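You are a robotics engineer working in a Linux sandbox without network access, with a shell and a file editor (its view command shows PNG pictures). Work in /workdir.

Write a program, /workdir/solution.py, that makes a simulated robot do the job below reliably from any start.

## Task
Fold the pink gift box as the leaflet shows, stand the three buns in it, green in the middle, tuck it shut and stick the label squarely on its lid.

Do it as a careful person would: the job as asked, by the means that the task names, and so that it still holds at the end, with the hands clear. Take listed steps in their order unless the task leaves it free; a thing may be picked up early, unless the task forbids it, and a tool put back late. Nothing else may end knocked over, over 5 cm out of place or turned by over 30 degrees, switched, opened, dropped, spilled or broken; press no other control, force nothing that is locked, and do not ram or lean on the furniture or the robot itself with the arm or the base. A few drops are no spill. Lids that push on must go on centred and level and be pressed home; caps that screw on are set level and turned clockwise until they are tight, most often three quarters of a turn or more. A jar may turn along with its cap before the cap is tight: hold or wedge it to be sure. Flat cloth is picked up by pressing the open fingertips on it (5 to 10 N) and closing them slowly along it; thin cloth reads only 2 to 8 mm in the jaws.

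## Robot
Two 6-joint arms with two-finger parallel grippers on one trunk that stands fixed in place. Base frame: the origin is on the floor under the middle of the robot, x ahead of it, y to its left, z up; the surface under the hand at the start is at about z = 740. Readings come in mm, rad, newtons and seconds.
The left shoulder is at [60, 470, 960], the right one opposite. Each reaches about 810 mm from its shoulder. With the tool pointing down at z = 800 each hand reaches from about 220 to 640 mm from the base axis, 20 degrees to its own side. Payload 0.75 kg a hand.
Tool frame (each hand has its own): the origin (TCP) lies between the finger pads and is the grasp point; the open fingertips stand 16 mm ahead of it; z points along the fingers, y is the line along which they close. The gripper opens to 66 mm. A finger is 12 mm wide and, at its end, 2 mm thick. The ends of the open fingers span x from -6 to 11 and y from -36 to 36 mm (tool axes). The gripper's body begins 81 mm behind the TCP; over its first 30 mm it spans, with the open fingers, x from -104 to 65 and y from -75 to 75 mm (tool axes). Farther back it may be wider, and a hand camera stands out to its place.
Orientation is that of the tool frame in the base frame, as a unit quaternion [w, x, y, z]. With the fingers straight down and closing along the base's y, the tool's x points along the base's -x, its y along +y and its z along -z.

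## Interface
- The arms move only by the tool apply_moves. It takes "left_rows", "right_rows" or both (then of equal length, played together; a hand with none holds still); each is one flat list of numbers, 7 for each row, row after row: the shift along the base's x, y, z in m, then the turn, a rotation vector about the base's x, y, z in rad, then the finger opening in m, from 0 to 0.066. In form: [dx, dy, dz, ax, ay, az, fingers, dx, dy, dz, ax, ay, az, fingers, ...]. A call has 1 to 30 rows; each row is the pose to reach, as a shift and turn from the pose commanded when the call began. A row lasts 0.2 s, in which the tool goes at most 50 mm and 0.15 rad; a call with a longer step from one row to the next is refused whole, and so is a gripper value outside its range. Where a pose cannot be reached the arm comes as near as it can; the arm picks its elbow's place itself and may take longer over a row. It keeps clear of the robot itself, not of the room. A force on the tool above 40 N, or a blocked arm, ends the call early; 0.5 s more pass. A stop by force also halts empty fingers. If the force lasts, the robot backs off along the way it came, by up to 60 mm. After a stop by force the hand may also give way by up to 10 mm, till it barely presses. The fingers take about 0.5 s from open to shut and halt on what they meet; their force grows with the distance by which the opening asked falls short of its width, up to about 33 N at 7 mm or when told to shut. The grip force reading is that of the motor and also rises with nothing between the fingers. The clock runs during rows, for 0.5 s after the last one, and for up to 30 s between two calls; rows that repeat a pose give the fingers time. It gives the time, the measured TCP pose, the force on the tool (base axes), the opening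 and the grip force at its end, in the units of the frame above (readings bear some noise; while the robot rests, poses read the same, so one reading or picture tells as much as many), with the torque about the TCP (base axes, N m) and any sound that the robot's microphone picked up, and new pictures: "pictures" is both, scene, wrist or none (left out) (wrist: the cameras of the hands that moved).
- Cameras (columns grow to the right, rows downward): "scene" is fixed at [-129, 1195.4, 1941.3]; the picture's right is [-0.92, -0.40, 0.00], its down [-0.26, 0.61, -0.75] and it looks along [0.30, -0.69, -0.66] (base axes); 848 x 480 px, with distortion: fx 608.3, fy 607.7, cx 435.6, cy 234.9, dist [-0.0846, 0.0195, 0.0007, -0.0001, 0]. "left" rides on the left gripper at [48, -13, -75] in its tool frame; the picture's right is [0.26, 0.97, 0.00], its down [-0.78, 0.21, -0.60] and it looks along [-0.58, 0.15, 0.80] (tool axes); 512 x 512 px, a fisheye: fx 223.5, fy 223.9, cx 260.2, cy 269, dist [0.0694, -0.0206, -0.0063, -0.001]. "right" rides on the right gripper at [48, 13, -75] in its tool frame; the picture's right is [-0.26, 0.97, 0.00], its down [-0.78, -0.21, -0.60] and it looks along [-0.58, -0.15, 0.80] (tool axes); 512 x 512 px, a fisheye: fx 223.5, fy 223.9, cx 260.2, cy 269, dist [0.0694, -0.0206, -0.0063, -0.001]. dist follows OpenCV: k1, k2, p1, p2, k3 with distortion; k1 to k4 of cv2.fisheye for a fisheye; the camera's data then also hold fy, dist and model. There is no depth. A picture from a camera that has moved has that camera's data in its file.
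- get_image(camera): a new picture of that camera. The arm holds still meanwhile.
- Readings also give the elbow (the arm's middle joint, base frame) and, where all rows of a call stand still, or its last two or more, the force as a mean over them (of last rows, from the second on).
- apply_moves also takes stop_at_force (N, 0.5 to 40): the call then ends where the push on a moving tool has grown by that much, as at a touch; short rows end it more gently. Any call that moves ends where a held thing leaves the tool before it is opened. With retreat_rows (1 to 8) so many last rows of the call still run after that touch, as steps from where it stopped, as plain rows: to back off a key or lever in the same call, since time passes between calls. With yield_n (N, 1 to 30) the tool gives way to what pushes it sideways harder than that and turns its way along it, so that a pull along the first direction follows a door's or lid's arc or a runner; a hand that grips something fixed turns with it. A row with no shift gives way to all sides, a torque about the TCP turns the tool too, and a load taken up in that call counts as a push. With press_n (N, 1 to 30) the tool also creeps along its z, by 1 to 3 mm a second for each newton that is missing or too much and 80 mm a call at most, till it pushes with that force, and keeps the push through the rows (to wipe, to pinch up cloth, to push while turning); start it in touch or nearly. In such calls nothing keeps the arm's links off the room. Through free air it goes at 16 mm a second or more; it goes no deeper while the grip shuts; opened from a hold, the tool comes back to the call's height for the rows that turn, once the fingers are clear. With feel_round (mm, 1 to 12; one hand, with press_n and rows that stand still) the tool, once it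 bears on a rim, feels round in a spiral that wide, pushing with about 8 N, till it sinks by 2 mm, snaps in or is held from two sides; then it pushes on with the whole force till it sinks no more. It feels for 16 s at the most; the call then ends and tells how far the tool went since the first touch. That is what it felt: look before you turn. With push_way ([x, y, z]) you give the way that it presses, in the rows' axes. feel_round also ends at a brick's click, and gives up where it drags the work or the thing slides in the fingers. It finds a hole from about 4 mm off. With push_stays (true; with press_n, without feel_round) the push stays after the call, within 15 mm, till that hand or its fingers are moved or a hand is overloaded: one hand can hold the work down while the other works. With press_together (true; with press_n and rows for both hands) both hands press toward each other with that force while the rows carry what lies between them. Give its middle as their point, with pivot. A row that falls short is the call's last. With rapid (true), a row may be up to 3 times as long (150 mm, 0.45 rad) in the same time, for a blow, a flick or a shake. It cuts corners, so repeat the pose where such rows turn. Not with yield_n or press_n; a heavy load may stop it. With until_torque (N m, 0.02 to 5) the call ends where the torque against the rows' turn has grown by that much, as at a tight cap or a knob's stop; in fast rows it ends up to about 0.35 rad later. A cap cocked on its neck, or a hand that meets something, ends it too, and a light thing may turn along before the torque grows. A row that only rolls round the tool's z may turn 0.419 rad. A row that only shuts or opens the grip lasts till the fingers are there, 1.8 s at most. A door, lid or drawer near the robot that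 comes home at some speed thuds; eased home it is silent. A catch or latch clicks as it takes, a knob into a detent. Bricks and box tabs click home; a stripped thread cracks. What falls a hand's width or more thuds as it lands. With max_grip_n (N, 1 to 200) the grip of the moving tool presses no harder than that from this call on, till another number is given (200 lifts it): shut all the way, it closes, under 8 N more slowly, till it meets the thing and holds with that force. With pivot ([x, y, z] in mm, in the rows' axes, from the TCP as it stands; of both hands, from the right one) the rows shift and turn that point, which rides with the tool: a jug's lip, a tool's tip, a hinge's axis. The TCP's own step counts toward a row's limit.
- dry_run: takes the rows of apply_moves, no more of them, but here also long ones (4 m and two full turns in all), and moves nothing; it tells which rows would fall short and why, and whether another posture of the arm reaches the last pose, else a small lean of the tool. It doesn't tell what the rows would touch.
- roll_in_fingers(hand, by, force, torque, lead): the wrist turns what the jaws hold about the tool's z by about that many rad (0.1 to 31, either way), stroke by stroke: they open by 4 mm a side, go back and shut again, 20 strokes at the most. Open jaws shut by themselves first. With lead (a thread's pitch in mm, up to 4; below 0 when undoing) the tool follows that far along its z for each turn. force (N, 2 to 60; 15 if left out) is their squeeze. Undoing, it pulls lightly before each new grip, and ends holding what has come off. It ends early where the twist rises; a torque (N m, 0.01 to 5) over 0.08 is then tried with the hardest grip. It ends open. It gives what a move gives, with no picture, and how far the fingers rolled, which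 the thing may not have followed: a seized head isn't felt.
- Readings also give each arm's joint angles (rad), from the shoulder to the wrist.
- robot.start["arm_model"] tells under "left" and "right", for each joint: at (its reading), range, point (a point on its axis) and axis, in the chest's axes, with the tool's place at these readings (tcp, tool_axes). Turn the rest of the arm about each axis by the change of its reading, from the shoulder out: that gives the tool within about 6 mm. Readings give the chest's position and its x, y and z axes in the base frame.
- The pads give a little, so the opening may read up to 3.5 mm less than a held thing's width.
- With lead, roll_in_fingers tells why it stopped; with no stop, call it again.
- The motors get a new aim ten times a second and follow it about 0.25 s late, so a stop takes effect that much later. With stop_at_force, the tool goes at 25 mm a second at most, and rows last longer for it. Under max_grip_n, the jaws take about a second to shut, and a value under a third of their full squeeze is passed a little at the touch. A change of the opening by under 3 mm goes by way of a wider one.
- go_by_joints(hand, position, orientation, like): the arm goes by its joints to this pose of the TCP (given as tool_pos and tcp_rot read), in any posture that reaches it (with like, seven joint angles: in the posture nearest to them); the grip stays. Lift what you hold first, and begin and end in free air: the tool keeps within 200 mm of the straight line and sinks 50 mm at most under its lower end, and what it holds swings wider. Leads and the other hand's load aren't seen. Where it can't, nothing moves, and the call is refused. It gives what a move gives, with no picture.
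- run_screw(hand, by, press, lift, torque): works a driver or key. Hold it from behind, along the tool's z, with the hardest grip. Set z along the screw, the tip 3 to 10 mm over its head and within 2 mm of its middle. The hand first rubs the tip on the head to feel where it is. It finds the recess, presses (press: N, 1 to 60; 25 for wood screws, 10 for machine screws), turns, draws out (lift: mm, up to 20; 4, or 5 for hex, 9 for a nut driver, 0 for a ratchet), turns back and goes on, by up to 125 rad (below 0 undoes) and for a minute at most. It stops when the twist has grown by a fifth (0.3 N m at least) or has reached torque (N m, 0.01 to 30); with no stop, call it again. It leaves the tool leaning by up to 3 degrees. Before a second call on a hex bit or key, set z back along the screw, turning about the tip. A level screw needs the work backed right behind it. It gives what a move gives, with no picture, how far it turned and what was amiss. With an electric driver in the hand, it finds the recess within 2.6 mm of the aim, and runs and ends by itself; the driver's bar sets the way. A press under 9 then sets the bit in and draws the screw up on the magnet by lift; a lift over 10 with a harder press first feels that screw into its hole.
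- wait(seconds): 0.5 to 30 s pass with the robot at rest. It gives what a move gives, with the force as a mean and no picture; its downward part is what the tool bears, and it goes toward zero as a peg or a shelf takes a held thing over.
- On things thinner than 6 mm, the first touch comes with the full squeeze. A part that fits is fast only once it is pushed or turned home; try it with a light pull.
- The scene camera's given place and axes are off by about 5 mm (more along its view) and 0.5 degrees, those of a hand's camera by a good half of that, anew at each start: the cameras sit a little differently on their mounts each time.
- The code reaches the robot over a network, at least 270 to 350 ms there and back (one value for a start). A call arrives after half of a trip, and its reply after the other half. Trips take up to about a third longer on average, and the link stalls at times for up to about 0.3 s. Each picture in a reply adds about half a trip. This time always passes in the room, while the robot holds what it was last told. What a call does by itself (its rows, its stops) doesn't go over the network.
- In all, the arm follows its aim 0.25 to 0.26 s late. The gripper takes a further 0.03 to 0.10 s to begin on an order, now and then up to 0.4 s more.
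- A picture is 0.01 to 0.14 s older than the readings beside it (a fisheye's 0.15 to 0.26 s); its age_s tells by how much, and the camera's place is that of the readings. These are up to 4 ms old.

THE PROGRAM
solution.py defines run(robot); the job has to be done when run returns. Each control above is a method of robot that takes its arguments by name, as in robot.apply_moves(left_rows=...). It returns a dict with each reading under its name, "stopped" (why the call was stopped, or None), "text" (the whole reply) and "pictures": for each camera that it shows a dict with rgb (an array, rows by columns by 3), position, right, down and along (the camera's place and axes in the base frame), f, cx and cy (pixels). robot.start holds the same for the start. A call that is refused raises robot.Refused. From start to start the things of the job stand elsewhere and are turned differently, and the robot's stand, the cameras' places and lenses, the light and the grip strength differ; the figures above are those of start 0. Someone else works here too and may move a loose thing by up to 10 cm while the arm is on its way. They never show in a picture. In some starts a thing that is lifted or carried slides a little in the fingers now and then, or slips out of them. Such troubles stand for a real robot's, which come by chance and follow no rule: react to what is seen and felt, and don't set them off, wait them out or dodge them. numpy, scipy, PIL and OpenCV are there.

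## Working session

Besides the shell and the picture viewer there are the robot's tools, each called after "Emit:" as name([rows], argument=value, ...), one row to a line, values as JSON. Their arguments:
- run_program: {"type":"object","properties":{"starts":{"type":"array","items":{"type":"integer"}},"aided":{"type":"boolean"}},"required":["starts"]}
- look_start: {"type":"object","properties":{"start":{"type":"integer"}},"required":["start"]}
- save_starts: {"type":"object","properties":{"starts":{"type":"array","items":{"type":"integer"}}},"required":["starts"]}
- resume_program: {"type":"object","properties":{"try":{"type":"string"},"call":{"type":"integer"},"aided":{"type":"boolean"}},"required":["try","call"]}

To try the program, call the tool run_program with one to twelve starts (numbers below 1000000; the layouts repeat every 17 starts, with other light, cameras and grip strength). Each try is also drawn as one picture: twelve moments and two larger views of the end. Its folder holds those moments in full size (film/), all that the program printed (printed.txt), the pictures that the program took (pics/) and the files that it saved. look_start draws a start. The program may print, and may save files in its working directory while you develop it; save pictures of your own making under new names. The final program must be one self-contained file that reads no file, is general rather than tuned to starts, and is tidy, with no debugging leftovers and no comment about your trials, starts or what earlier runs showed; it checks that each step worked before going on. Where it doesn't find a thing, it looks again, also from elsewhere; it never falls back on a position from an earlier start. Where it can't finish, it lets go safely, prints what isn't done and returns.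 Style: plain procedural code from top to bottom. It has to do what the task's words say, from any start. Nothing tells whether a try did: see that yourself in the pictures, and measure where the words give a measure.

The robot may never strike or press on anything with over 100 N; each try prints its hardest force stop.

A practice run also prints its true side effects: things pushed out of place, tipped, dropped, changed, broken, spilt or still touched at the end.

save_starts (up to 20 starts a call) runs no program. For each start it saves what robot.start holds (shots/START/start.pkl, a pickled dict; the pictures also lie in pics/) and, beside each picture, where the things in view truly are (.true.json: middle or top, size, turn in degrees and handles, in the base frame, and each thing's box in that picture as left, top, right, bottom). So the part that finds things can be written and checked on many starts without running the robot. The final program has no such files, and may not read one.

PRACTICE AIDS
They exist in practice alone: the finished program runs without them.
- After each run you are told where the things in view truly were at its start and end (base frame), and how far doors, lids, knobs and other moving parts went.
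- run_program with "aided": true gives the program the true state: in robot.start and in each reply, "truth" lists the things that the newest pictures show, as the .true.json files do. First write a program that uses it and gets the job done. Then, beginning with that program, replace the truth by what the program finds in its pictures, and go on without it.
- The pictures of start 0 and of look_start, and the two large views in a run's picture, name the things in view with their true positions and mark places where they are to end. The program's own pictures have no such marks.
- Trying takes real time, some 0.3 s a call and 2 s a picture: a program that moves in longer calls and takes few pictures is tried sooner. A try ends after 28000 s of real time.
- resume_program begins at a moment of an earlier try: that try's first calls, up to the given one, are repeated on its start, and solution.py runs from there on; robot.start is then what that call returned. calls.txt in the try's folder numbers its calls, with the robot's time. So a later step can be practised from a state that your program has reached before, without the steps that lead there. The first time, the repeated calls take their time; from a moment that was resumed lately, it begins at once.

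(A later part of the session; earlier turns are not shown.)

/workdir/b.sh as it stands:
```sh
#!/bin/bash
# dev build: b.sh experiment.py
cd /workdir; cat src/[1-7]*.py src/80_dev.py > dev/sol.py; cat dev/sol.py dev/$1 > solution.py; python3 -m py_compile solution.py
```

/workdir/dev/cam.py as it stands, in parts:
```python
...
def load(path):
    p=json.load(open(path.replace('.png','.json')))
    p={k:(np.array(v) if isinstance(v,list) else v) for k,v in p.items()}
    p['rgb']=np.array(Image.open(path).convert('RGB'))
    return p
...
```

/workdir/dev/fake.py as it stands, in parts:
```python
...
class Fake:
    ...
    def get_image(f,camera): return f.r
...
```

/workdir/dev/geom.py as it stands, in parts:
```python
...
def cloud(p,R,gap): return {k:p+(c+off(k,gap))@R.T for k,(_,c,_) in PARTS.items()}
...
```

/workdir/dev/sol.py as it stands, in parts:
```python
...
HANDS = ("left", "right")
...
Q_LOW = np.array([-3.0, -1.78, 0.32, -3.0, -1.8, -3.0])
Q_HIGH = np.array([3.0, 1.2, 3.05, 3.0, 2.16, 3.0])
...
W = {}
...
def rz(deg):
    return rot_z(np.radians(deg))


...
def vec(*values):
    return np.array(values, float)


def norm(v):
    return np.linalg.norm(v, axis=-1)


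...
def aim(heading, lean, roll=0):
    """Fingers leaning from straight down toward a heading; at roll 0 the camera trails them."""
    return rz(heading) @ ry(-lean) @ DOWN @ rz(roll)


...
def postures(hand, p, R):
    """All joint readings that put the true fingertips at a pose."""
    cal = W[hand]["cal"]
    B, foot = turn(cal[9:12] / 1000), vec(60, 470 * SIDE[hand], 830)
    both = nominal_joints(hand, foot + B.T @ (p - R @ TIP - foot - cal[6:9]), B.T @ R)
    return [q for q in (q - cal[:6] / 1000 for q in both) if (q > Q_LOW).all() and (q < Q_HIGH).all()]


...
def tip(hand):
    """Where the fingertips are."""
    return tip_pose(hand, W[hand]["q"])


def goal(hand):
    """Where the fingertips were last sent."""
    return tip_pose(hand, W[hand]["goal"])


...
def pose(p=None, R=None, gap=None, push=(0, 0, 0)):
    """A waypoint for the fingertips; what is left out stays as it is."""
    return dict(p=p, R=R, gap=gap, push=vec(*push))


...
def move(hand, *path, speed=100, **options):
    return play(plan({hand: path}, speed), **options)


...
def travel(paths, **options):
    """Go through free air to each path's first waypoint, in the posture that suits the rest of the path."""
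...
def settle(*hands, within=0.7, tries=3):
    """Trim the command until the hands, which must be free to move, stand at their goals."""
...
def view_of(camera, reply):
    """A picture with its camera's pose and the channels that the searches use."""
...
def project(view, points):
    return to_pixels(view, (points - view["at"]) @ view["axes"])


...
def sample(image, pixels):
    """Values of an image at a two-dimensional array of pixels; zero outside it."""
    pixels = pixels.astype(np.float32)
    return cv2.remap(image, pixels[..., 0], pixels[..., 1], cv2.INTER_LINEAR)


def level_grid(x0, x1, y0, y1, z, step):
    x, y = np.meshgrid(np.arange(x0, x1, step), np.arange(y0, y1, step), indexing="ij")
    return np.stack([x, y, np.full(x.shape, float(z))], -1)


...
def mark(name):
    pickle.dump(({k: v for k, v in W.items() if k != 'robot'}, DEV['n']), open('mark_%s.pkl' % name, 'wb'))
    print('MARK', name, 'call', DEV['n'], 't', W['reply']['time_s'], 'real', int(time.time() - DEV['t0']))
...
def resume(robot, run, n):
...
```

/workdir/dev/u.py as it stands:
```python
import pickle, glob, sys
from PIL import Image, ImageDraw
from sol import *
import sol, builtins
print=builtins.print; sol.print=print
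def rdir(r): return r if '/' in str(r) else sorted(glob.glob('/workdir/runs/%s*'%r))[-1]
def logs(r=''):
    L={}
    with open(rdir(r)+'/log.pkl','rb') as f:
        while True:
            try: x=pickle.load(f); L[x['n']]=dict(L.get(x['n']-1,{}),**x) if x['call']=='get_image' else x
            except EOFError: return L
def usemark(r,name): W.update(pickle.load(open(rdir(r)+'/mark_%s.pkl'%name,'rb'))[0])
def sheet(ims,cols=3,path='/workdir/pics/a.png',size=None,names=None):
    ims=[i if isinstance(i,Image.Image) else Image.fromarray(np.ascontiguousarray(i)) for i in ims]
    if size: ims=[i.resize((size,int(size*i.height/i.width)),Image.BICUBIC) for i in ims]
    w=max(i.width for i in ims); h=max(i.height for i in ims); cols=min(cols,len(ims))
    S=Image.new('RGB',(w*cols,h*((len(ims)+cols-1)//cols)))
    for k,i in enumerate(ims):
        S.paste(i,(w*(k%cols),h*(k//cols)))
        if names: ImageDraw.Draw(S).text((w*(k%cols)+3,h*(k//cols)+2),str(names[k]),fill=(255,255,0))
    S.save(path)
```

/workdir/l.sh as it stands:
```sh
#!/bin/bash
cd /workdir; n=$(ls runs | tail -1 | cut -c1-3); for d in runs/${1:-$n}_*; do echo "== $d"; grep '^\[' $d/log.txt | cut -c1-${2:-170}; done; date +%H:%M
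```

View /workdir/pics/leaf.png

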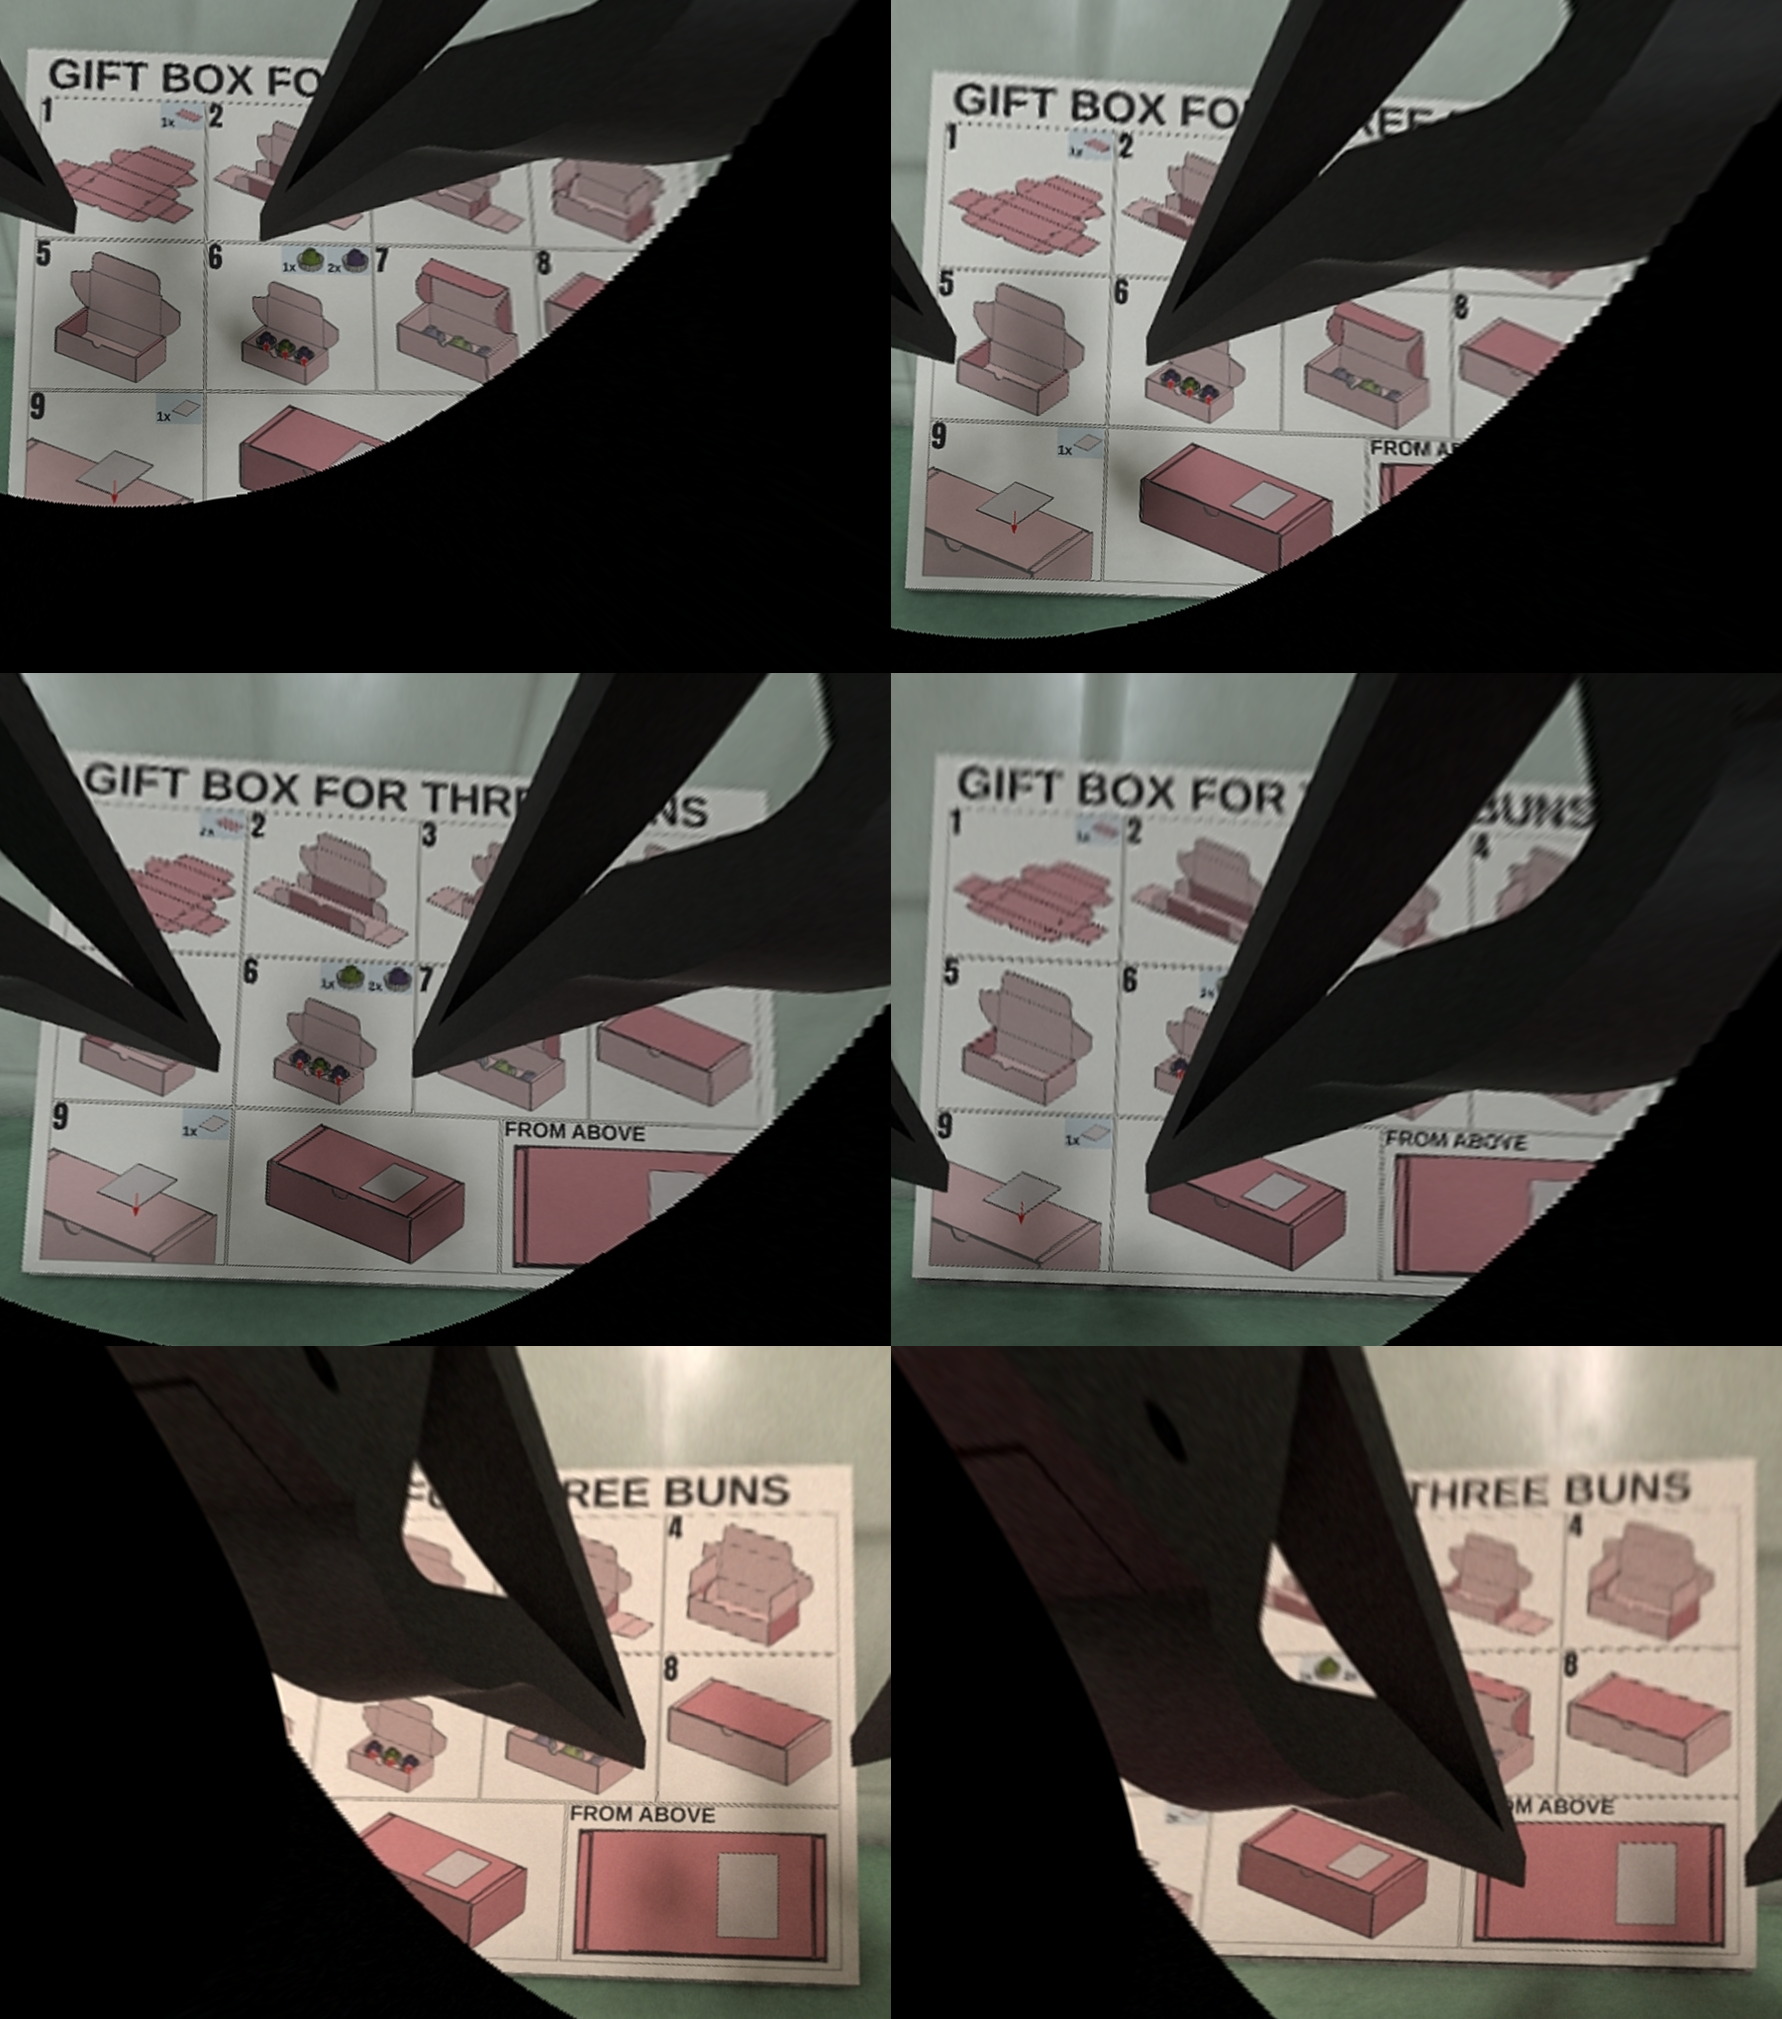

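Emit:
resume_program(try="047_start2", call=281, aided=true)

```text
start 2: the program ran to its end; ended at 819 s after 12 calls; force stops 0; side effects: none; picture: runs/048_start2/film.png
truly, at the start (base frame, mm): pink gift box middle [359.0, -28.0, 741.0], turned -58.0 degrees; purple cased bun middle [282.0, 341.0, 759.0], turned -115.0 degrees; green cased bun middle [399.0, 339.0, 759.0], turned -72.0 degrees; purple cased bun middle [620.0, 261.0, 759.0], turned -20.0 degrees; order label middle [520.0, -346.0, 815.0], turned -87.0 degrees; pink gift box left back ear middle [361.0, 118.0, 741.0], turned to 0.0 degrees (shut 90.0, open 0.0); pink gift box left lid wing middle [434.0, 153.0, 741.0], turned to 0.0 degrees (shut 90.0, open 0.0); pink gift box left inner wall middle [254.0, 138.0, 741.0], turned to -0.0 degrees (shut 90.0, open 0.0); pink gift box left wall top middle [271.0, 112.0, 741.0], turned to -0.0 degrees (shut 90.0, open 0.0); pink gift box left outer wall middle [288.0, 84.0, 741.0], turned to -0.0 degrees (shut 90.0, open 0.0); pink gift box front wall middle [291.0, -70.0, 741.0], turned to 0.0 degrees (shut 90.0, open 0.0); pink gift box left front ear middle [227.0, 34.0, 741.0], turned to -0.0 degrees (shut 90.0, open 0.0); pink gift box right front ear middle [357.0, -174.0, 741.0], turned to -0.0 degrees (shut 90.0, open 0.0); pink gift box back wall middle [427.0, 15.0, 741.0], turned to -0.0 degrees (shut 90.0, open 0.0); pink gift box right outer wall middle [429.0, -140.0, 741.0], turned to -0.0 degrees (shut 90.0, open 0.0); pink gift box lid middle [494.0, 57.0, 741.0], turned to -0.0 degrees (shut 90.0, open 0.0)
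truly, at the end (base frame, mm): pink gift box middle [326.0, -3.0, 741.0], turned -75.0 degrees; purple cased bun middle [337.0, -53.0, 762.0], turned -2.0 degrees; green cased bun middle [325.0, 1.0, 762.0], turned -66.0 degrees; purple cased bun middle [302.0, 52.0, 762.0], turned -5.0 degrees; order label middle [520.0, -346.0, 815.0], turned -87.0 degrees; label feeder middle [568.0, -344.0, 777.0], turned -87.0 degrees; pink gift box right back ear middle [380.0, -92.0, 769.0], turned to 89.4 degrees (shut 90.0, open 0.0); pink gift box right outer wall middle [354.0, -103.0, 771.0], turned to 89.5 degrees (shut 90.0, open 0.0); pink gift box right wall top middle [353.0, -99.0, 800.0], turned to 88.9 degrees (shut 90.0, open 0.0); pink gift box right inner wall middle [352.0, -96.0, 771.0], turned to 90.4 degrees (shut 90.0, open 0.0); pink gift box right lid wing middle [352.0, -92.0, 776.0], turned to 88.9 degrees (shut 90.0, open 0.0); pink gift box right front ear middle [322.0, -108.0, 771.0], turned to 89.4 degrees (shut 90.0, open 0.0); pink gift box back wall middle [375.0, 11.0, 771.0], turned to 91.3 degrees (shut 90.0, open 0.0); pink gift box left wall top middle [300.0, 94.0, 800.0], turned to 87.5 degrees (shut 90.0, open 0.0); pink gift box lid middle [327.0, -3.0, 797.0], turned to 91.3 degrees (shut 90.0, open 0.0); pink gift box tuck flap middle [279.0, -16.0, 769.0], turned to 88.0 degrees (shut 90.0, open 0.0)
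truly, parts that move: pink gift box left back ear turns from 90 (shut) to 0 (open) degrees: 0 at the start, 0 to 89.5 on the way, 89.4 at the end; pink gift box left lid wing turns from 90 (shut) to 0 (open) degrees: 0 at the start, 0 to 146.7 on the way, 88.9 at the end; pink gift box left inner wall turns from 90 (shut) to 0 (open) degrees: -0 at the start, -0 to 91.8 on the way, 91.8 at the end; pink gift box left wall top turns from 90 (shut) to 0 (open) degrees: -0 at the start, -0 to 87.8 on the way, 87.5 at the end; pink gift box left outer wall turns from 90 (shut) to 0 (open) degrees: -0 at the start, -0 to 89.5 on the way, 89.5 at the end; pink gift box front wall turns from 90 (shut) to 0 (open) degrees: 0 at the start, 0 to 83.5 on the way, 83.4 at the end; pink gift box left front ear turns from 90 (shut) to 0 (open) degrees: -0 at the start, -0 to 89.4 on the way, 89.4 at the end; pink gift box right front ear turns from 90 (shut) to 0 (open) degrees: -0 at the start, -0 to 89.4 on the way, 89.4 at the end
```

```bash
cd /workdir && ./l.sh; cd dev; python3 - <<'E'
from u import *
L=logs('048')
I=[(n,L[n]['pictures'][c]['rgb']) for n in L for c in L[n].get('pictures',{})]
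sheet([i for _,i in I],3,names=[n for n,_ in I])
for t in L[max(L)]['truth']: 
    if 'gift' not in t['name']: print(t)
E
```

```text
== runs/048_start2
[293] MARK looked call 293 t 818.4 real 85
[293] real 85
05:20
{'name': 'purple cased bun', 'centre': [337.0, -53.0, 762.0], 'size': [56.0, 53.0, 39.0], 'yaw': -2.0, 'tilt': 0, 'foot_top_z': [743.0, 782.0]}
{'name': 'green cased bun', 'centre': [325.0, 1.0, 762.0], 'size': [56.0, 53.0, 39.0], 'yaw': -66.0, 'tilt': 0, 'foot_top_z': [743.0, 782.0]}
{'name': 'purple cased bun', 'centre': [302.0, 52.0, 762.0], 'size': [56.0, 53.0, 39.0], 'yaw': -5.0, 'tilt': 0, 'foot_top_z': [743.0, 782.0]}
{'name': 'order label', 'centre': [520.0, -346.0, 815.0], 'size': [50.0, 70.0, 0.0], 'yaw': -87.0, 'tilt': 0, 'foot_top_z': [815.0, 816.0]}
{'name': 'label feeder', 'centre': [568.0, -344.0, 777.0], 'size': [120.0, 118.0, 75.0], 'yaw': -87.0, 'tilt': 0, 'foot_top_z': [740.0, 815.0]}
```

View /workdir/pics/a.png

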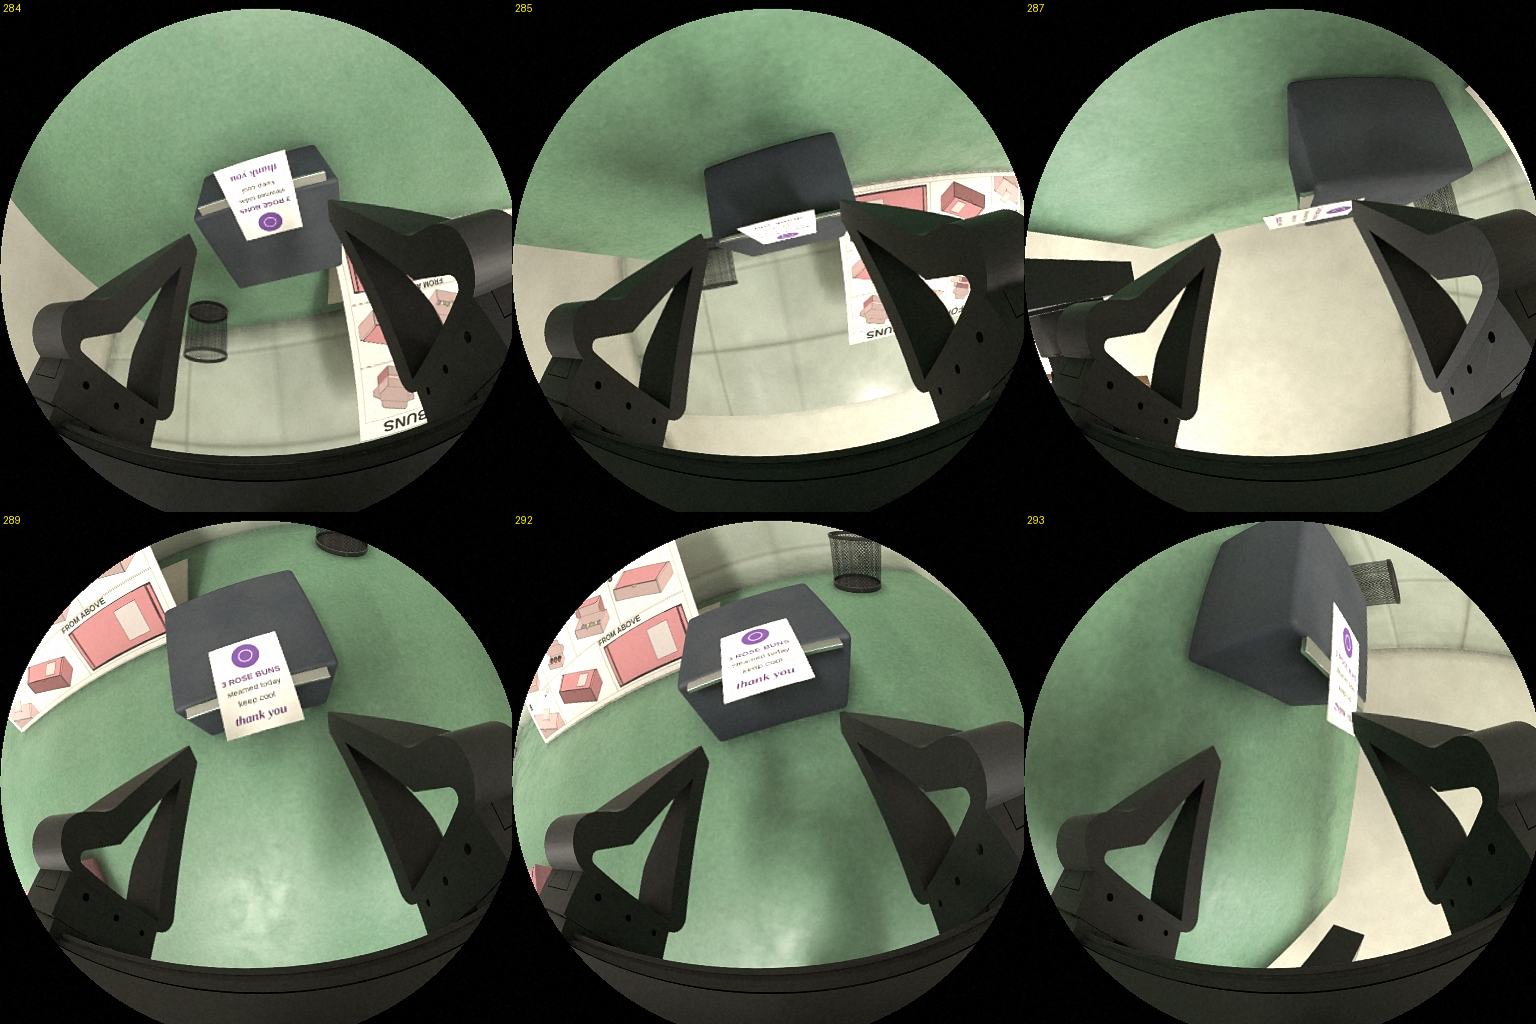

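```bash
cd /workdir/dev && cat geom.py; python3 - <<'E'
from u import *
import json, geom
for h in HANDS: W[h]=dict(cal=np.zeros(18))
for s in range(17):
    T=json.load(open(f'../shots/{s}/pics/000_scene.true.json')); T=T if isinstance(T,list) else T['things']
    lab=[t for t in T if t['name']=='order label']
    if not lab:
        T=json.load(open(f'../shots/{s}/pics/000_right.true.json')); T=T if isinstance(T,list) else T['things']
        lab=[t for t in T if t['name']=='order label']
    if not lab: print(s,'none'); continue
    c=vec(*lab[0]['centre']); hd=lab[0]['yaw']+90
    out=[]
    for off,lean in ((0,35),(0,45),(0,60),(-25,50),(-45,55)):
        p=c-rz(hd)@vec(27,0,0); o=''
        for roll in (90,-90):
            R=aim(hd+off,lean,roll); w=p-R[:,2]*216
            qs=postures('right',p,R)
            b=max([min((q-Q_LOW).min(),(Q_HIGH-q).min(),abs(q[4])) for q in qs],default=-1)
            o+=' %3d'%(b*100)
        cl=np.vstack(list(geom.cloud(p,R,20).values()))
        out.append('r%3d pl%3d'%(norm(w[:2]-(60,-470)),np.maximum(cl[:,0]-185,cl[:,2]-838).min())+o)
    print('%2d'%s,c[:2],'%4d'%hd,' | '.join(out))
E
```

```text
"""Convex stand-ins for the gripper, for offline clearance checks. Tip frame: origin at TIP, tool axes."""
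import numpy as np, itertools, cv2
from scipy.spatial import ConvexHull
def box(x,y,b): return np.array([(i-3,j,-k) for i in x for j in y for k in b],float)
def finger(s): return np.r_[box((-1.5,8),(0,2*s),(0,)),box((-20,20),(0,20*s),(45,)),box((-27,27),(0,28*s),(65,95))]
RAW={'f+':finger(1),'f-':finger(-1),'rail':box((-30,35),(-78,78),(95,115)),'eye':box((35,64),(-28,28),(88,112)),'cam':box((-110,-30),(-30,30),(110,155)),'body':box((-30,35),(-35,35),(115,240))}
def prep(v):
    h=ConvexHull(v); pts=[v]
    for a,b,c in v[h.simplices]:
        n=int(max(np.linalg.norm(a-b),np.linalg.norm(a-c))/14)+1
        pts.append(np.array([a+(b-a)*i/n+(c-a)*j/n for i in range(n+1) for j in range(n+1-i)]))
    return np.unique(h.equations.round(4),axis=0),np.unique(np.concatenate(pts).round(1),axis=0),v[h.simplices]
PARTS={k:prep(v) for k,v in RAW.items()}
def off(k,gap): return np.array([0,{'f+':1,'f-':-1}.get(k,0)*gap/2,0])
def clear(p,R,gap,pts):
    loc=(pts-p)@R
    return min((((loc-off(k,gap))@e[:,:3].T+e[:,3]).max(1).min(),k) for k,(e,_,_) in PARTS.items())
def cloud(p,R,gap): return {k:p+(c+off(k,gap))@R.T for k,(_,c,_) in PARTS.items()}
def panel_points(outline,step=4):
    lo,hi=outline.min(0),outline.max(0); o=outline.astype(np.float32)
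    P=[(x,y) for x in np.arange(lo[0],hi[0],step) for y in np.arange(lo[1],hi[1],step) if cv2.pointPolygonTest(o,(float(x),float(y)),False)>=0]
    for a,b in zip(outline,np.roll(outline,1,0)): P+=list(np.linspace(a,b,int(np.linalg.norm(a-b)/2)+2))
    return np.c_[np.array(P),np.full(len(P),1.45)]
 0 [ 467. -349.]  -23 r322 pl116  56  57 | r308 pl 95  67  67 | r293 pl 55  72  73 | r372 pl101  71  69 | r432 pl146  54  53
 1 [ 495. -322.]  -10 r335 pl133  42  43 | r314 pl105  52  52 | r290 pl 65  71  73 | r368 pl103  71  70 | r427 pl132  55  54
 2 [ 520. -346.]    3 r330 pl146  18  19 | r303 pl120  32  32 | r270 pl 81  64  65 | r335 pl104  68  68 | r386 pl125  64  63
 3 [ 417. -360.]    6 r227 pl 72  19  20 | r200 pl 65  38  39 | r168 pl 36  28  29 | r236 pl 57  50  52 | r291 pl 53  70  72
 4 [ 452. -350.]   -3 r273 pl106  29  30 | r248 pl 84  47  48 | r221 pl 49  46  47 | r295 pl 75  72  74 | r353 pl 79  70  69
 5 [ 368. -387.]    3 r174 pl 25  25  26 | r148 pl 18  20  21 | r118 pl 15  12  13 | r192 pl 15  34  36 | r249 pl 31  55  57
 6 [ 431. -343.]    3 r250 pl 87  24  25 | r224 pl 73  46  47 | r195 pl 41  37  38 | r267 pl 64  61  63 | r323 pl 64  75  74
 7 [ 320. -385.]  -10 r157 pl 10  24  25 | r142 pl-10  17  19 | r131 pl-33  15  17 | r208 pl-15  40  42 | r269 pl  2  62  64
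 8 [ 415. -384.]    9 r215 pl 69  13  14 | r186 pl 60  33  34 | r152 pl 33  23  24 | r211 pl 54  41  43 | r262 pl 53  60  62
 9 [ 438. -392.]   16 r235 pl 86  12  11 | r207 pl 70  41  41 | r173 pl 43  30  30 | r211 pl 67  42  43 | r251 pl 59  56  58
10 [ 502. -403.]   32 r314 pl137  35  34 | r290 pl118  47  46 | r264 pl 85  63  61 | r256 pl 97  47  47 | r263 pl 84  60  62
11 [ 294. -323.]  -17 r211 pl 10  42  44 | r208 pl-10  40  42 | r211 pl-42  42  44 | r278 pl-21  65  67 | r335 pl-10  73  72
12 [ 466. -341.]  -12 r304 pl116  42  43 | r284 pl 89  55  56 | r262 pl 55  60  62 | r340 pl 89  77  76 | r400 pl109  61  60
13 [ 541. -348.]  -15 r371 pl160  44  45 | r350 pl133  50  51 | r326 pl103  69  69 | r403 pl151  64  63 | r462 pl193  47  46
14 [ 528. -334.]    8 r338 pl153  13  14 | r310 pl121  27  27 | r277 pl 88  67  67 | r335 pl109  62  63 | r383 pl123  64  63
15 [ 319. -397.]  -35 r209 pl 10  41  43 | r208 pl -8  40  42 | r212 pl-20  43  45 | r278 pl 15  65  67 | r333 pl 33  73  72
16 [ 357. -342.]  -25 r249 pl 20  55  58 | r244 pl 10  53  55 | r241 pl  8  53  55 | r313 pl 34  79  81 | r372 pl 53  66  65
```

```bash
cd /workdir/dev && python3 - <<'E'
from u import *
I=[]
for s in range(17):
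    im=Image.open(f'../shots/{s}/pics/000_scene.png').convert('RGB').crop((100,50,620,440)); I.append(im)
sheet(I,5,size=380,names=range(17))
E
```

```text
(no output)
```

View /workdir/pics/a.png

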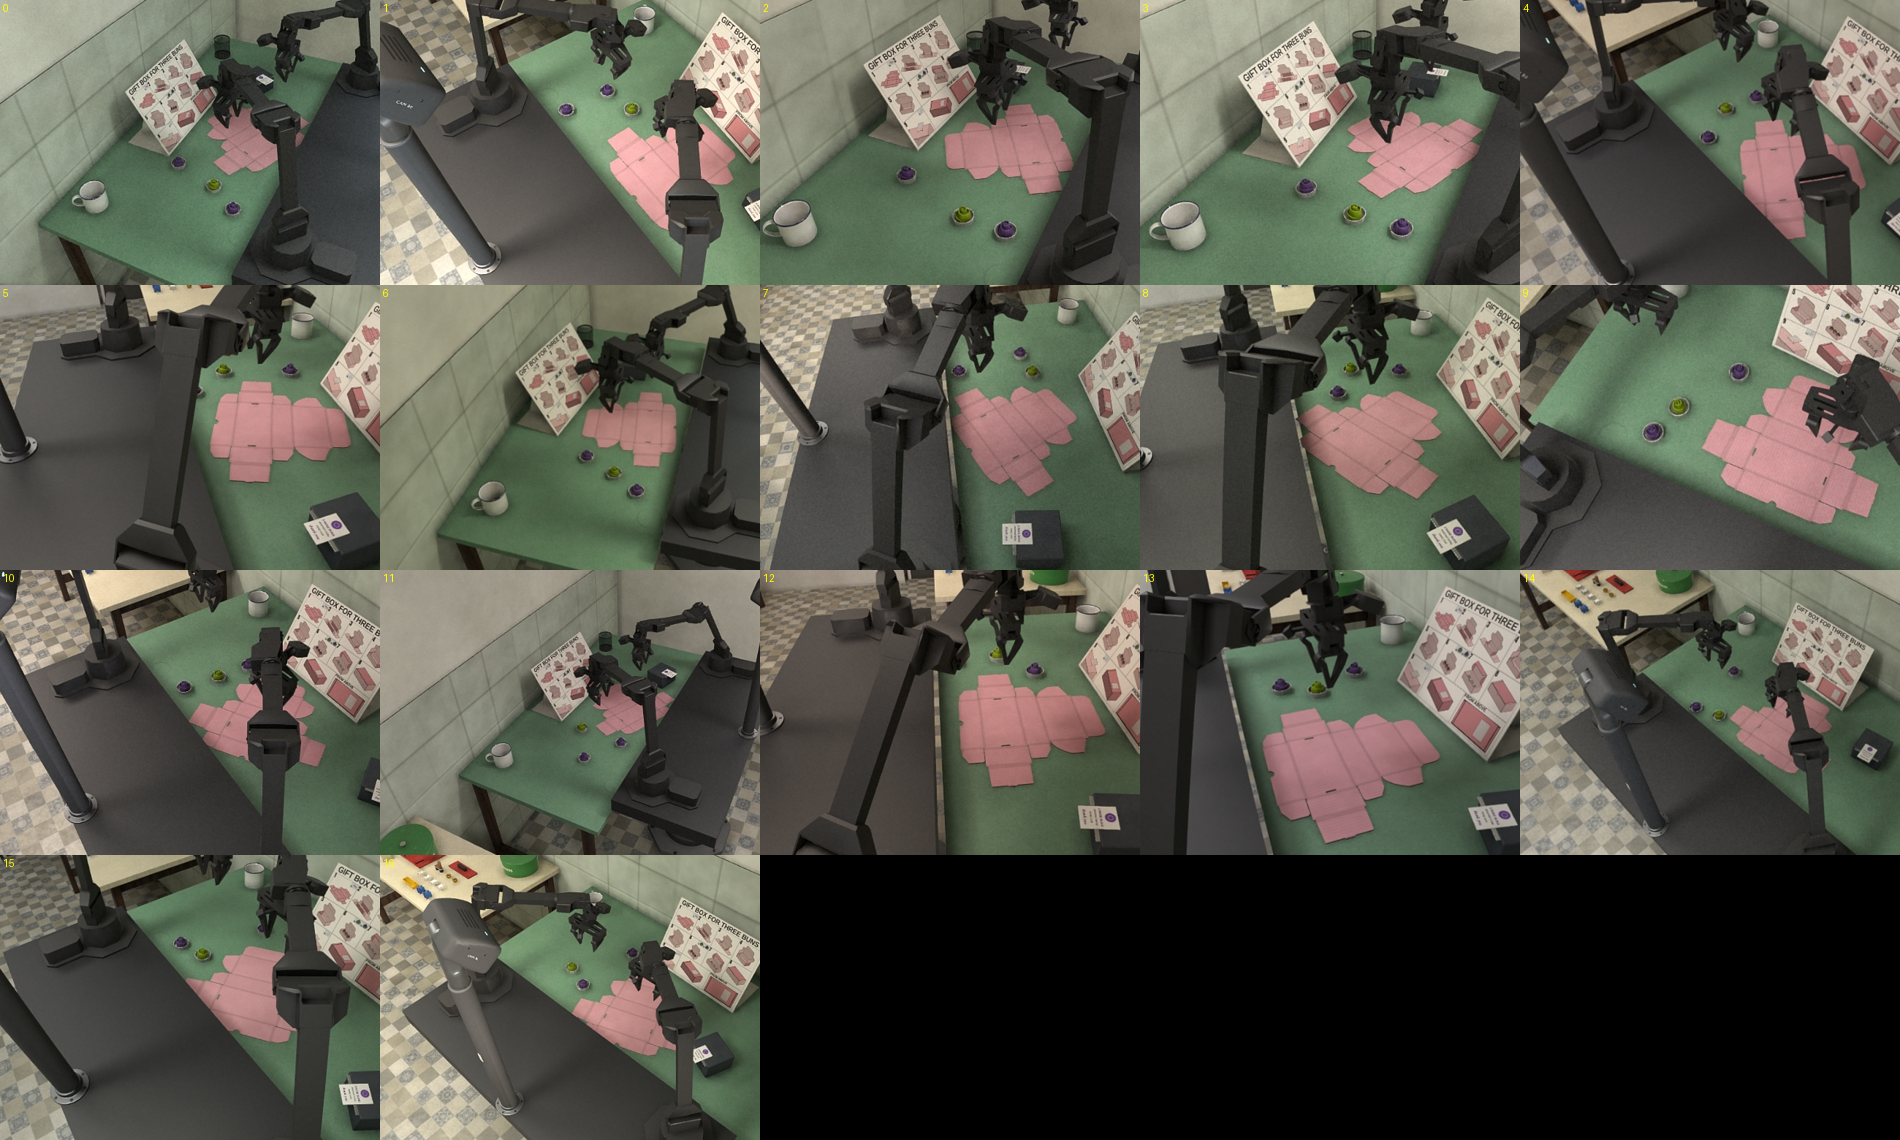

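```bash
cd /workdir/dev && cat q.py; python3 - <<'E'
from q import *
L=logs('048'); I=[]
for n in (284,289,292):
    x=L[n]; W.update(x['W']); v=view_of('right',x)
    G=level_grid(470,580,-401,-291,815.4,0.25)
    im=sample(np.asarray(v['rgb']),project(v,G)).copy()
    c=(vec(520,-346,0)+np.array([(35,25,0),(35,-25,0),(-35,-25,0),(-35,25,0)])@rz(3).T)[:,:2]
    cv2.polylines(im,[np.int32(((c-(470,-401))*4)[:,::-1])],True,(255,0,0),1)
    I.append(im[::-1,::-1])
sheet(I)
E
```

```text
import sys,pickle,builtins; sys.path.insert(0,'/workdir')
import solution as S
from solution import *
print=builtins.print
def use(p): W.update(pickle.load(open('/workdir/runs/'+p+'.pkl','rb'))[0])
def show(h,path):
    for p in path: print(np.round(p['p']),' | '.join(' '.join('%.2f'%x for x in q[2:]) for q in postures(h,p['p'],p['R'])))Traceback (most recent call last):
  File "<stdin>", line 2, in <module>
NameError: name 'logs' is not defined
```

View /workdir/pics/a.png

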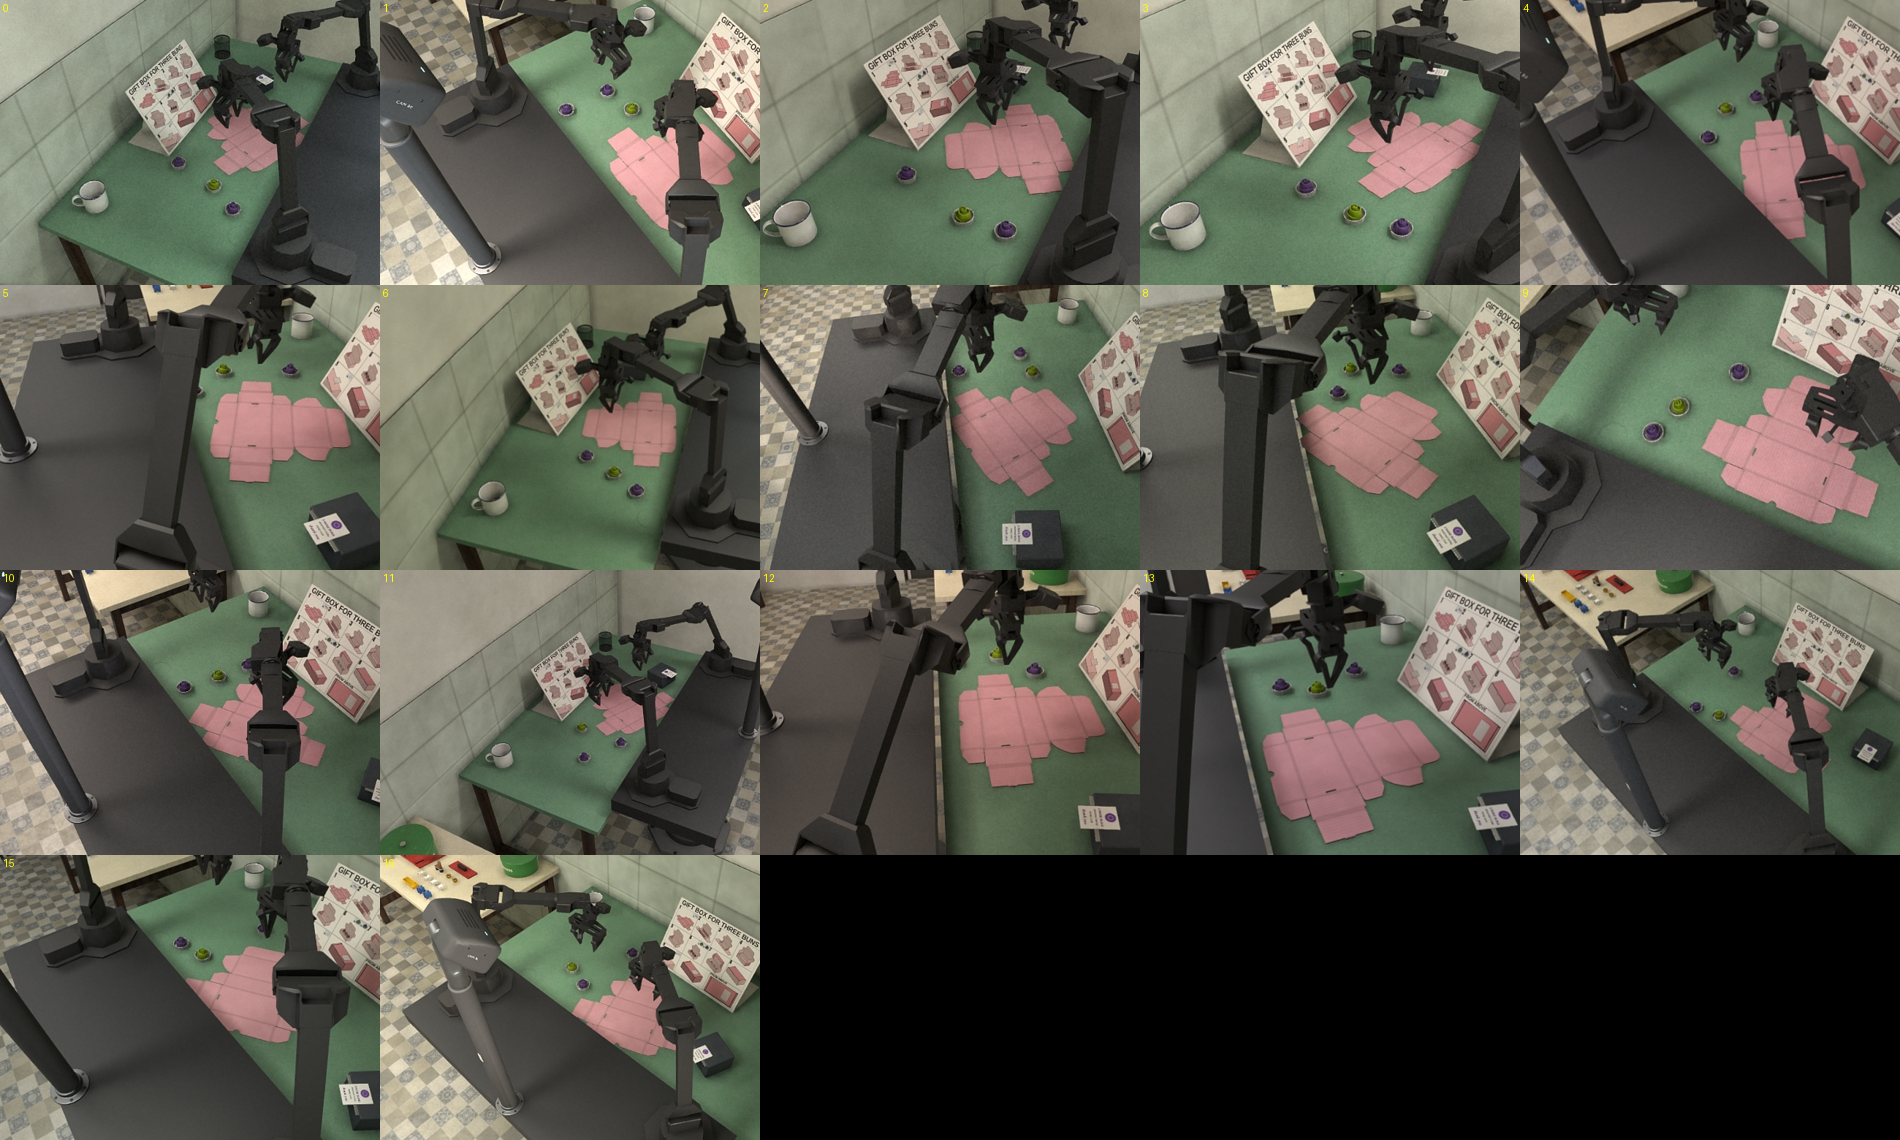

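```bash
cd /workdir/dev && rm ../pics/a.png; python3 - <<'E'
from u import *
L=logs('048'); I=[]
for n in (284,289,292):
    x=L[n]; W.update(x['W']); v=view_of('right',x)
    G=level_grid(470,580,-401,-291,815.4,1/3)
    im=sample(np.asarray(v['rgb']),project(v,G)).copy()
    c=(vec(520,-346,0)+np.array([(35,25,0),(35,-25,0),(-35,-25,0),(-35,25,0)])@rz(3).T)[:,:2]
    cv2.polylines(im,[np.int32(((c-(470,-401))*3)[:,::-1])],True,(255,0,0),1)
    I.append(im[::-1,::-1])
sheet(I)
E
```

```text
(no output)
```

View /workdir/pics/a.png

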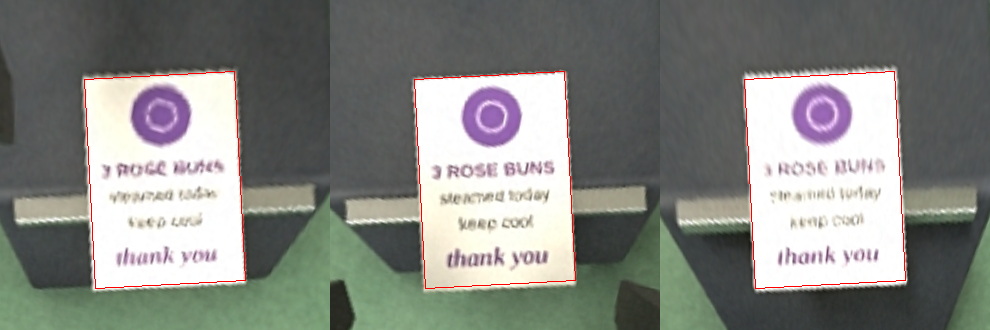

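```bash
cd /workdir && cat > src/70_label.py <<'E'


# ---------------------------------------------------------------- the label

LABEL_Z = 815.4


def at_label(label, u, z, lean, gap):
    """The right hand's lower fingertip at u along the label from its middle, z above it."""
    R = aim(label[3], lean, -90)
    return pose(label[:3] + rz(label[3]) @ vec(u, 0, z) + R[:, 1] * np.sign(R[2, 1]) * gap / 2, R, gap)
E
cat > dev/e24.py <<'E'
def tl(tag):
    r=W['robot'].get_image(camera='right'); W['robot'].get_image(camera='left')
    print(tag,[(t['centre'],t['yaw'],t['tilt'],t['size'],t['foot_top_z']) for t in r.get('truth',[]) if t['name']=='order label'],W['reply']['right_finger_gap'],W['reply']['right_ft_force'],tip('right')[0]-goal('right')[0])
def dev(robot):
    resume(robot,'048',284)
    lab=vec(520,-346,815.4,3); L=42
    path=[at_label(lab,*a,L,g) for *a,g in ((-55,25,24),(-36,-6,24),(-30,-6,24),(-27,2,10),(-27,2,0),(-12,30,0),(20,80,0))]
    travel({'left':[pose(vec(480,-140,850),aim(-85,65,0),66)],'right':path})
    move('right',path[1]); settle('right'); tl('near')
    move('right',path[2],path[3],speed=20); tl('lifted')
    move('right',path[4],hold=3); tl('shut')
    move('right',path[5],speed=25); tl('peel')
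    move('right',path[6],speed=25); tl('off')
    mark('off')
E
./b.sh e24.py && python3 dev/fake.py 2; cat /tmp/fake/log.txt | tail -3
```

```text
  285 travel:15<dev:4 21 rows: l lim 8 (20)
  286 dev:5 2 rows: r feeder -8 (1 f+)
  289 dev:6 4 rows: r feeder -8 (1 f+)
  292 dev:7 1 rows: r feeder 0 (0 f+)
  295 dev:8 7 rows: r feeder 4 (0 f+); r q4 20 (6)
  298 dev:9 12 rows: r q4 20 (1)
fake ok 300 calls 15 s [324.   -2.6  15.6]
[300] off [([520.0, -346.0, 815.0], -87.0, 0, [50.0, 70.0, 0.0], [815.0, 816.0])] 2 [-3.9, 0.0, 0.1] [0. 0. 0.]
[300] MARK off call 300 t 15.1 real 0
[300] real 0
```

Emit:
resume_program(try="048_start2", call=284, aided=true)

```text
start 2: the program ran to its end; ended at 802 s after 19 calls; force stops 0; side effects: order label is still touched; picture: runs/049_start2/film.png
truly, at the start (base frame, mm): pink gift box middle [359.0, -28.0, 741.0], turned -58.0 degrees; purple cased bun middle [282.0, 341.0, 759.0], turned -115.0 degrees; green cased bun middle [399.0, 339.0, 759.0], turned -72.0 degrees; purple cased bun middle [620.0, 261.0, 759.0], turned -20.0 degrees; order label middle [520.0, -346.0, 815.0], turned -87.0 degrees; pink gift box left back ear middle [361.0, 118.0, 741.0], turned to 0.0 degrees (shut 90.0, open 0.0); pink gift box left lid wing middle [434.0, 153.0, 741.0], turned to 0.0 degrees (shut 90.0, open 0.0); pink gift box left inner wall middle [254.0, 138.0, 741.0], turned to -0.0 degrees (shut 90.0, open 0.0); pink gift box left wall top middle [271.0, 112.0, 741.0], turned to -0.0 degrees (shut 90.0, open 0.0); pink gift box left outer wall middle [288.0, 84.0, 741.0], turned to -0.0 degrees (shut 90.0, open 0.0); pink gift box front wall middle [291.0, -70.0, 741.0], turned to 0.0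 degrees (shut 90.0, open 0.0); pink gift box left front ear middle [227.0, 34.0, 741.0], turned to -0.0 degrees (shut 90.0, open 0.0); pink gift box right front ear middle [357.0, -174.0, 741.0], turned to -0.0 degrees (shut 90.0, open 0.0); pink gift box back wall middle [427.0, 15.0, 741.0], turned to -0.0 degrees (shut 90.0, open 0.0); pink gift box right outer wall middle [429.0, -140.0, 741.0], turned to -0.0 degrees (shut 90.0, open 0.0); pink gift box lid middle [494.0, 57.0, 741.0], turned to -0.0 degrees (shut 90.0, open 0.0)
truly, at the end (base frame, mm): pink gift box middle [326.0, -3.0, 741.0], turned -75.0 degrees; order label middle [555.0, -345.0, 876.0], turned -87.0 degrees; label feeder middle [568.0, -344.0, 777.0], turned -87.0 degrees; pink gift box right wall top middle [353.0, -99.0, 800.0], turned to 88.9 degrees (shut 90.0, open 0.0); pink gift box right outer wall middle [354.0, -103.0, 771.0], turned to 89.5 degrees (shut 90.0, open 0.0); pink gift box right front ear middle [322.0, -108.0, 771.0], turned to 89.4 degrees (shut 90.0, open 0.0); pink gift box lid middle [327.0, -3.0, 797.0], turned to 91.3 degrees (shut 90.0, open 0.0); pink gift box front wall middle [274.0, -17.0, 770.0], turned to 83.4 degrees (shut 90.0, open 0.0); leaflet middle [752.0, -69.0, 873.0], turned -91.0 degrees; pink gift box left wall top middle [300.0, 94.0, 800.0], turned to 87.5 degrees (shut 90.0, open 0.0); pink gift box left outer wall middle [299.0, 97.0, 771.0], turned to 89.5 degrees (shut 90.0, open 0.0); pen pot middle [788.0, -520.0, 789.0], turned -90.0 degrees
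truly, parts that move: pink gift box left back ear turns from 90 (shut) to 0 (open) degrees: 0 at the start, 0 to 0 on the way, 0 at the end; pink gift box left lid wing turns from 90 (shut) to 0 (open) degrees: 0 at the start, 0 to 0 on the way, 0 at the end; pink gift box left inner wall turns from 90 (shut) to 0 (open) degrees: -0 at the start, -0 to 91.8 on the way, 91.8 at the end; pink gift box left wall top turns from 90 (shut) to 0 (open) degrees: -0 at the start, -0 to 87.5 on the way, 87.5 at the end; pink gift box left outer wall turns from 90 (shut) to 0 (open) degrees: -0 at the start, -0 to 89.5 on the way, 89.5 at the end; pink gift box front wall turns from 90 (shut) to 0 (open) degrees: 0 at the start, 0 to 83.4 on the way, 83.4 at the end; pink gift box left front ear turns from 90 (shut) to 0 (open) degrees: -0 at the start, -0 to 89.4 on the way, 89.4 at the end; pink gift box right front ear turns from 90 (shut) to 0 (open) degrees: -0 at the start, -0 to 89.4 on the way, 89.4 at the end
```

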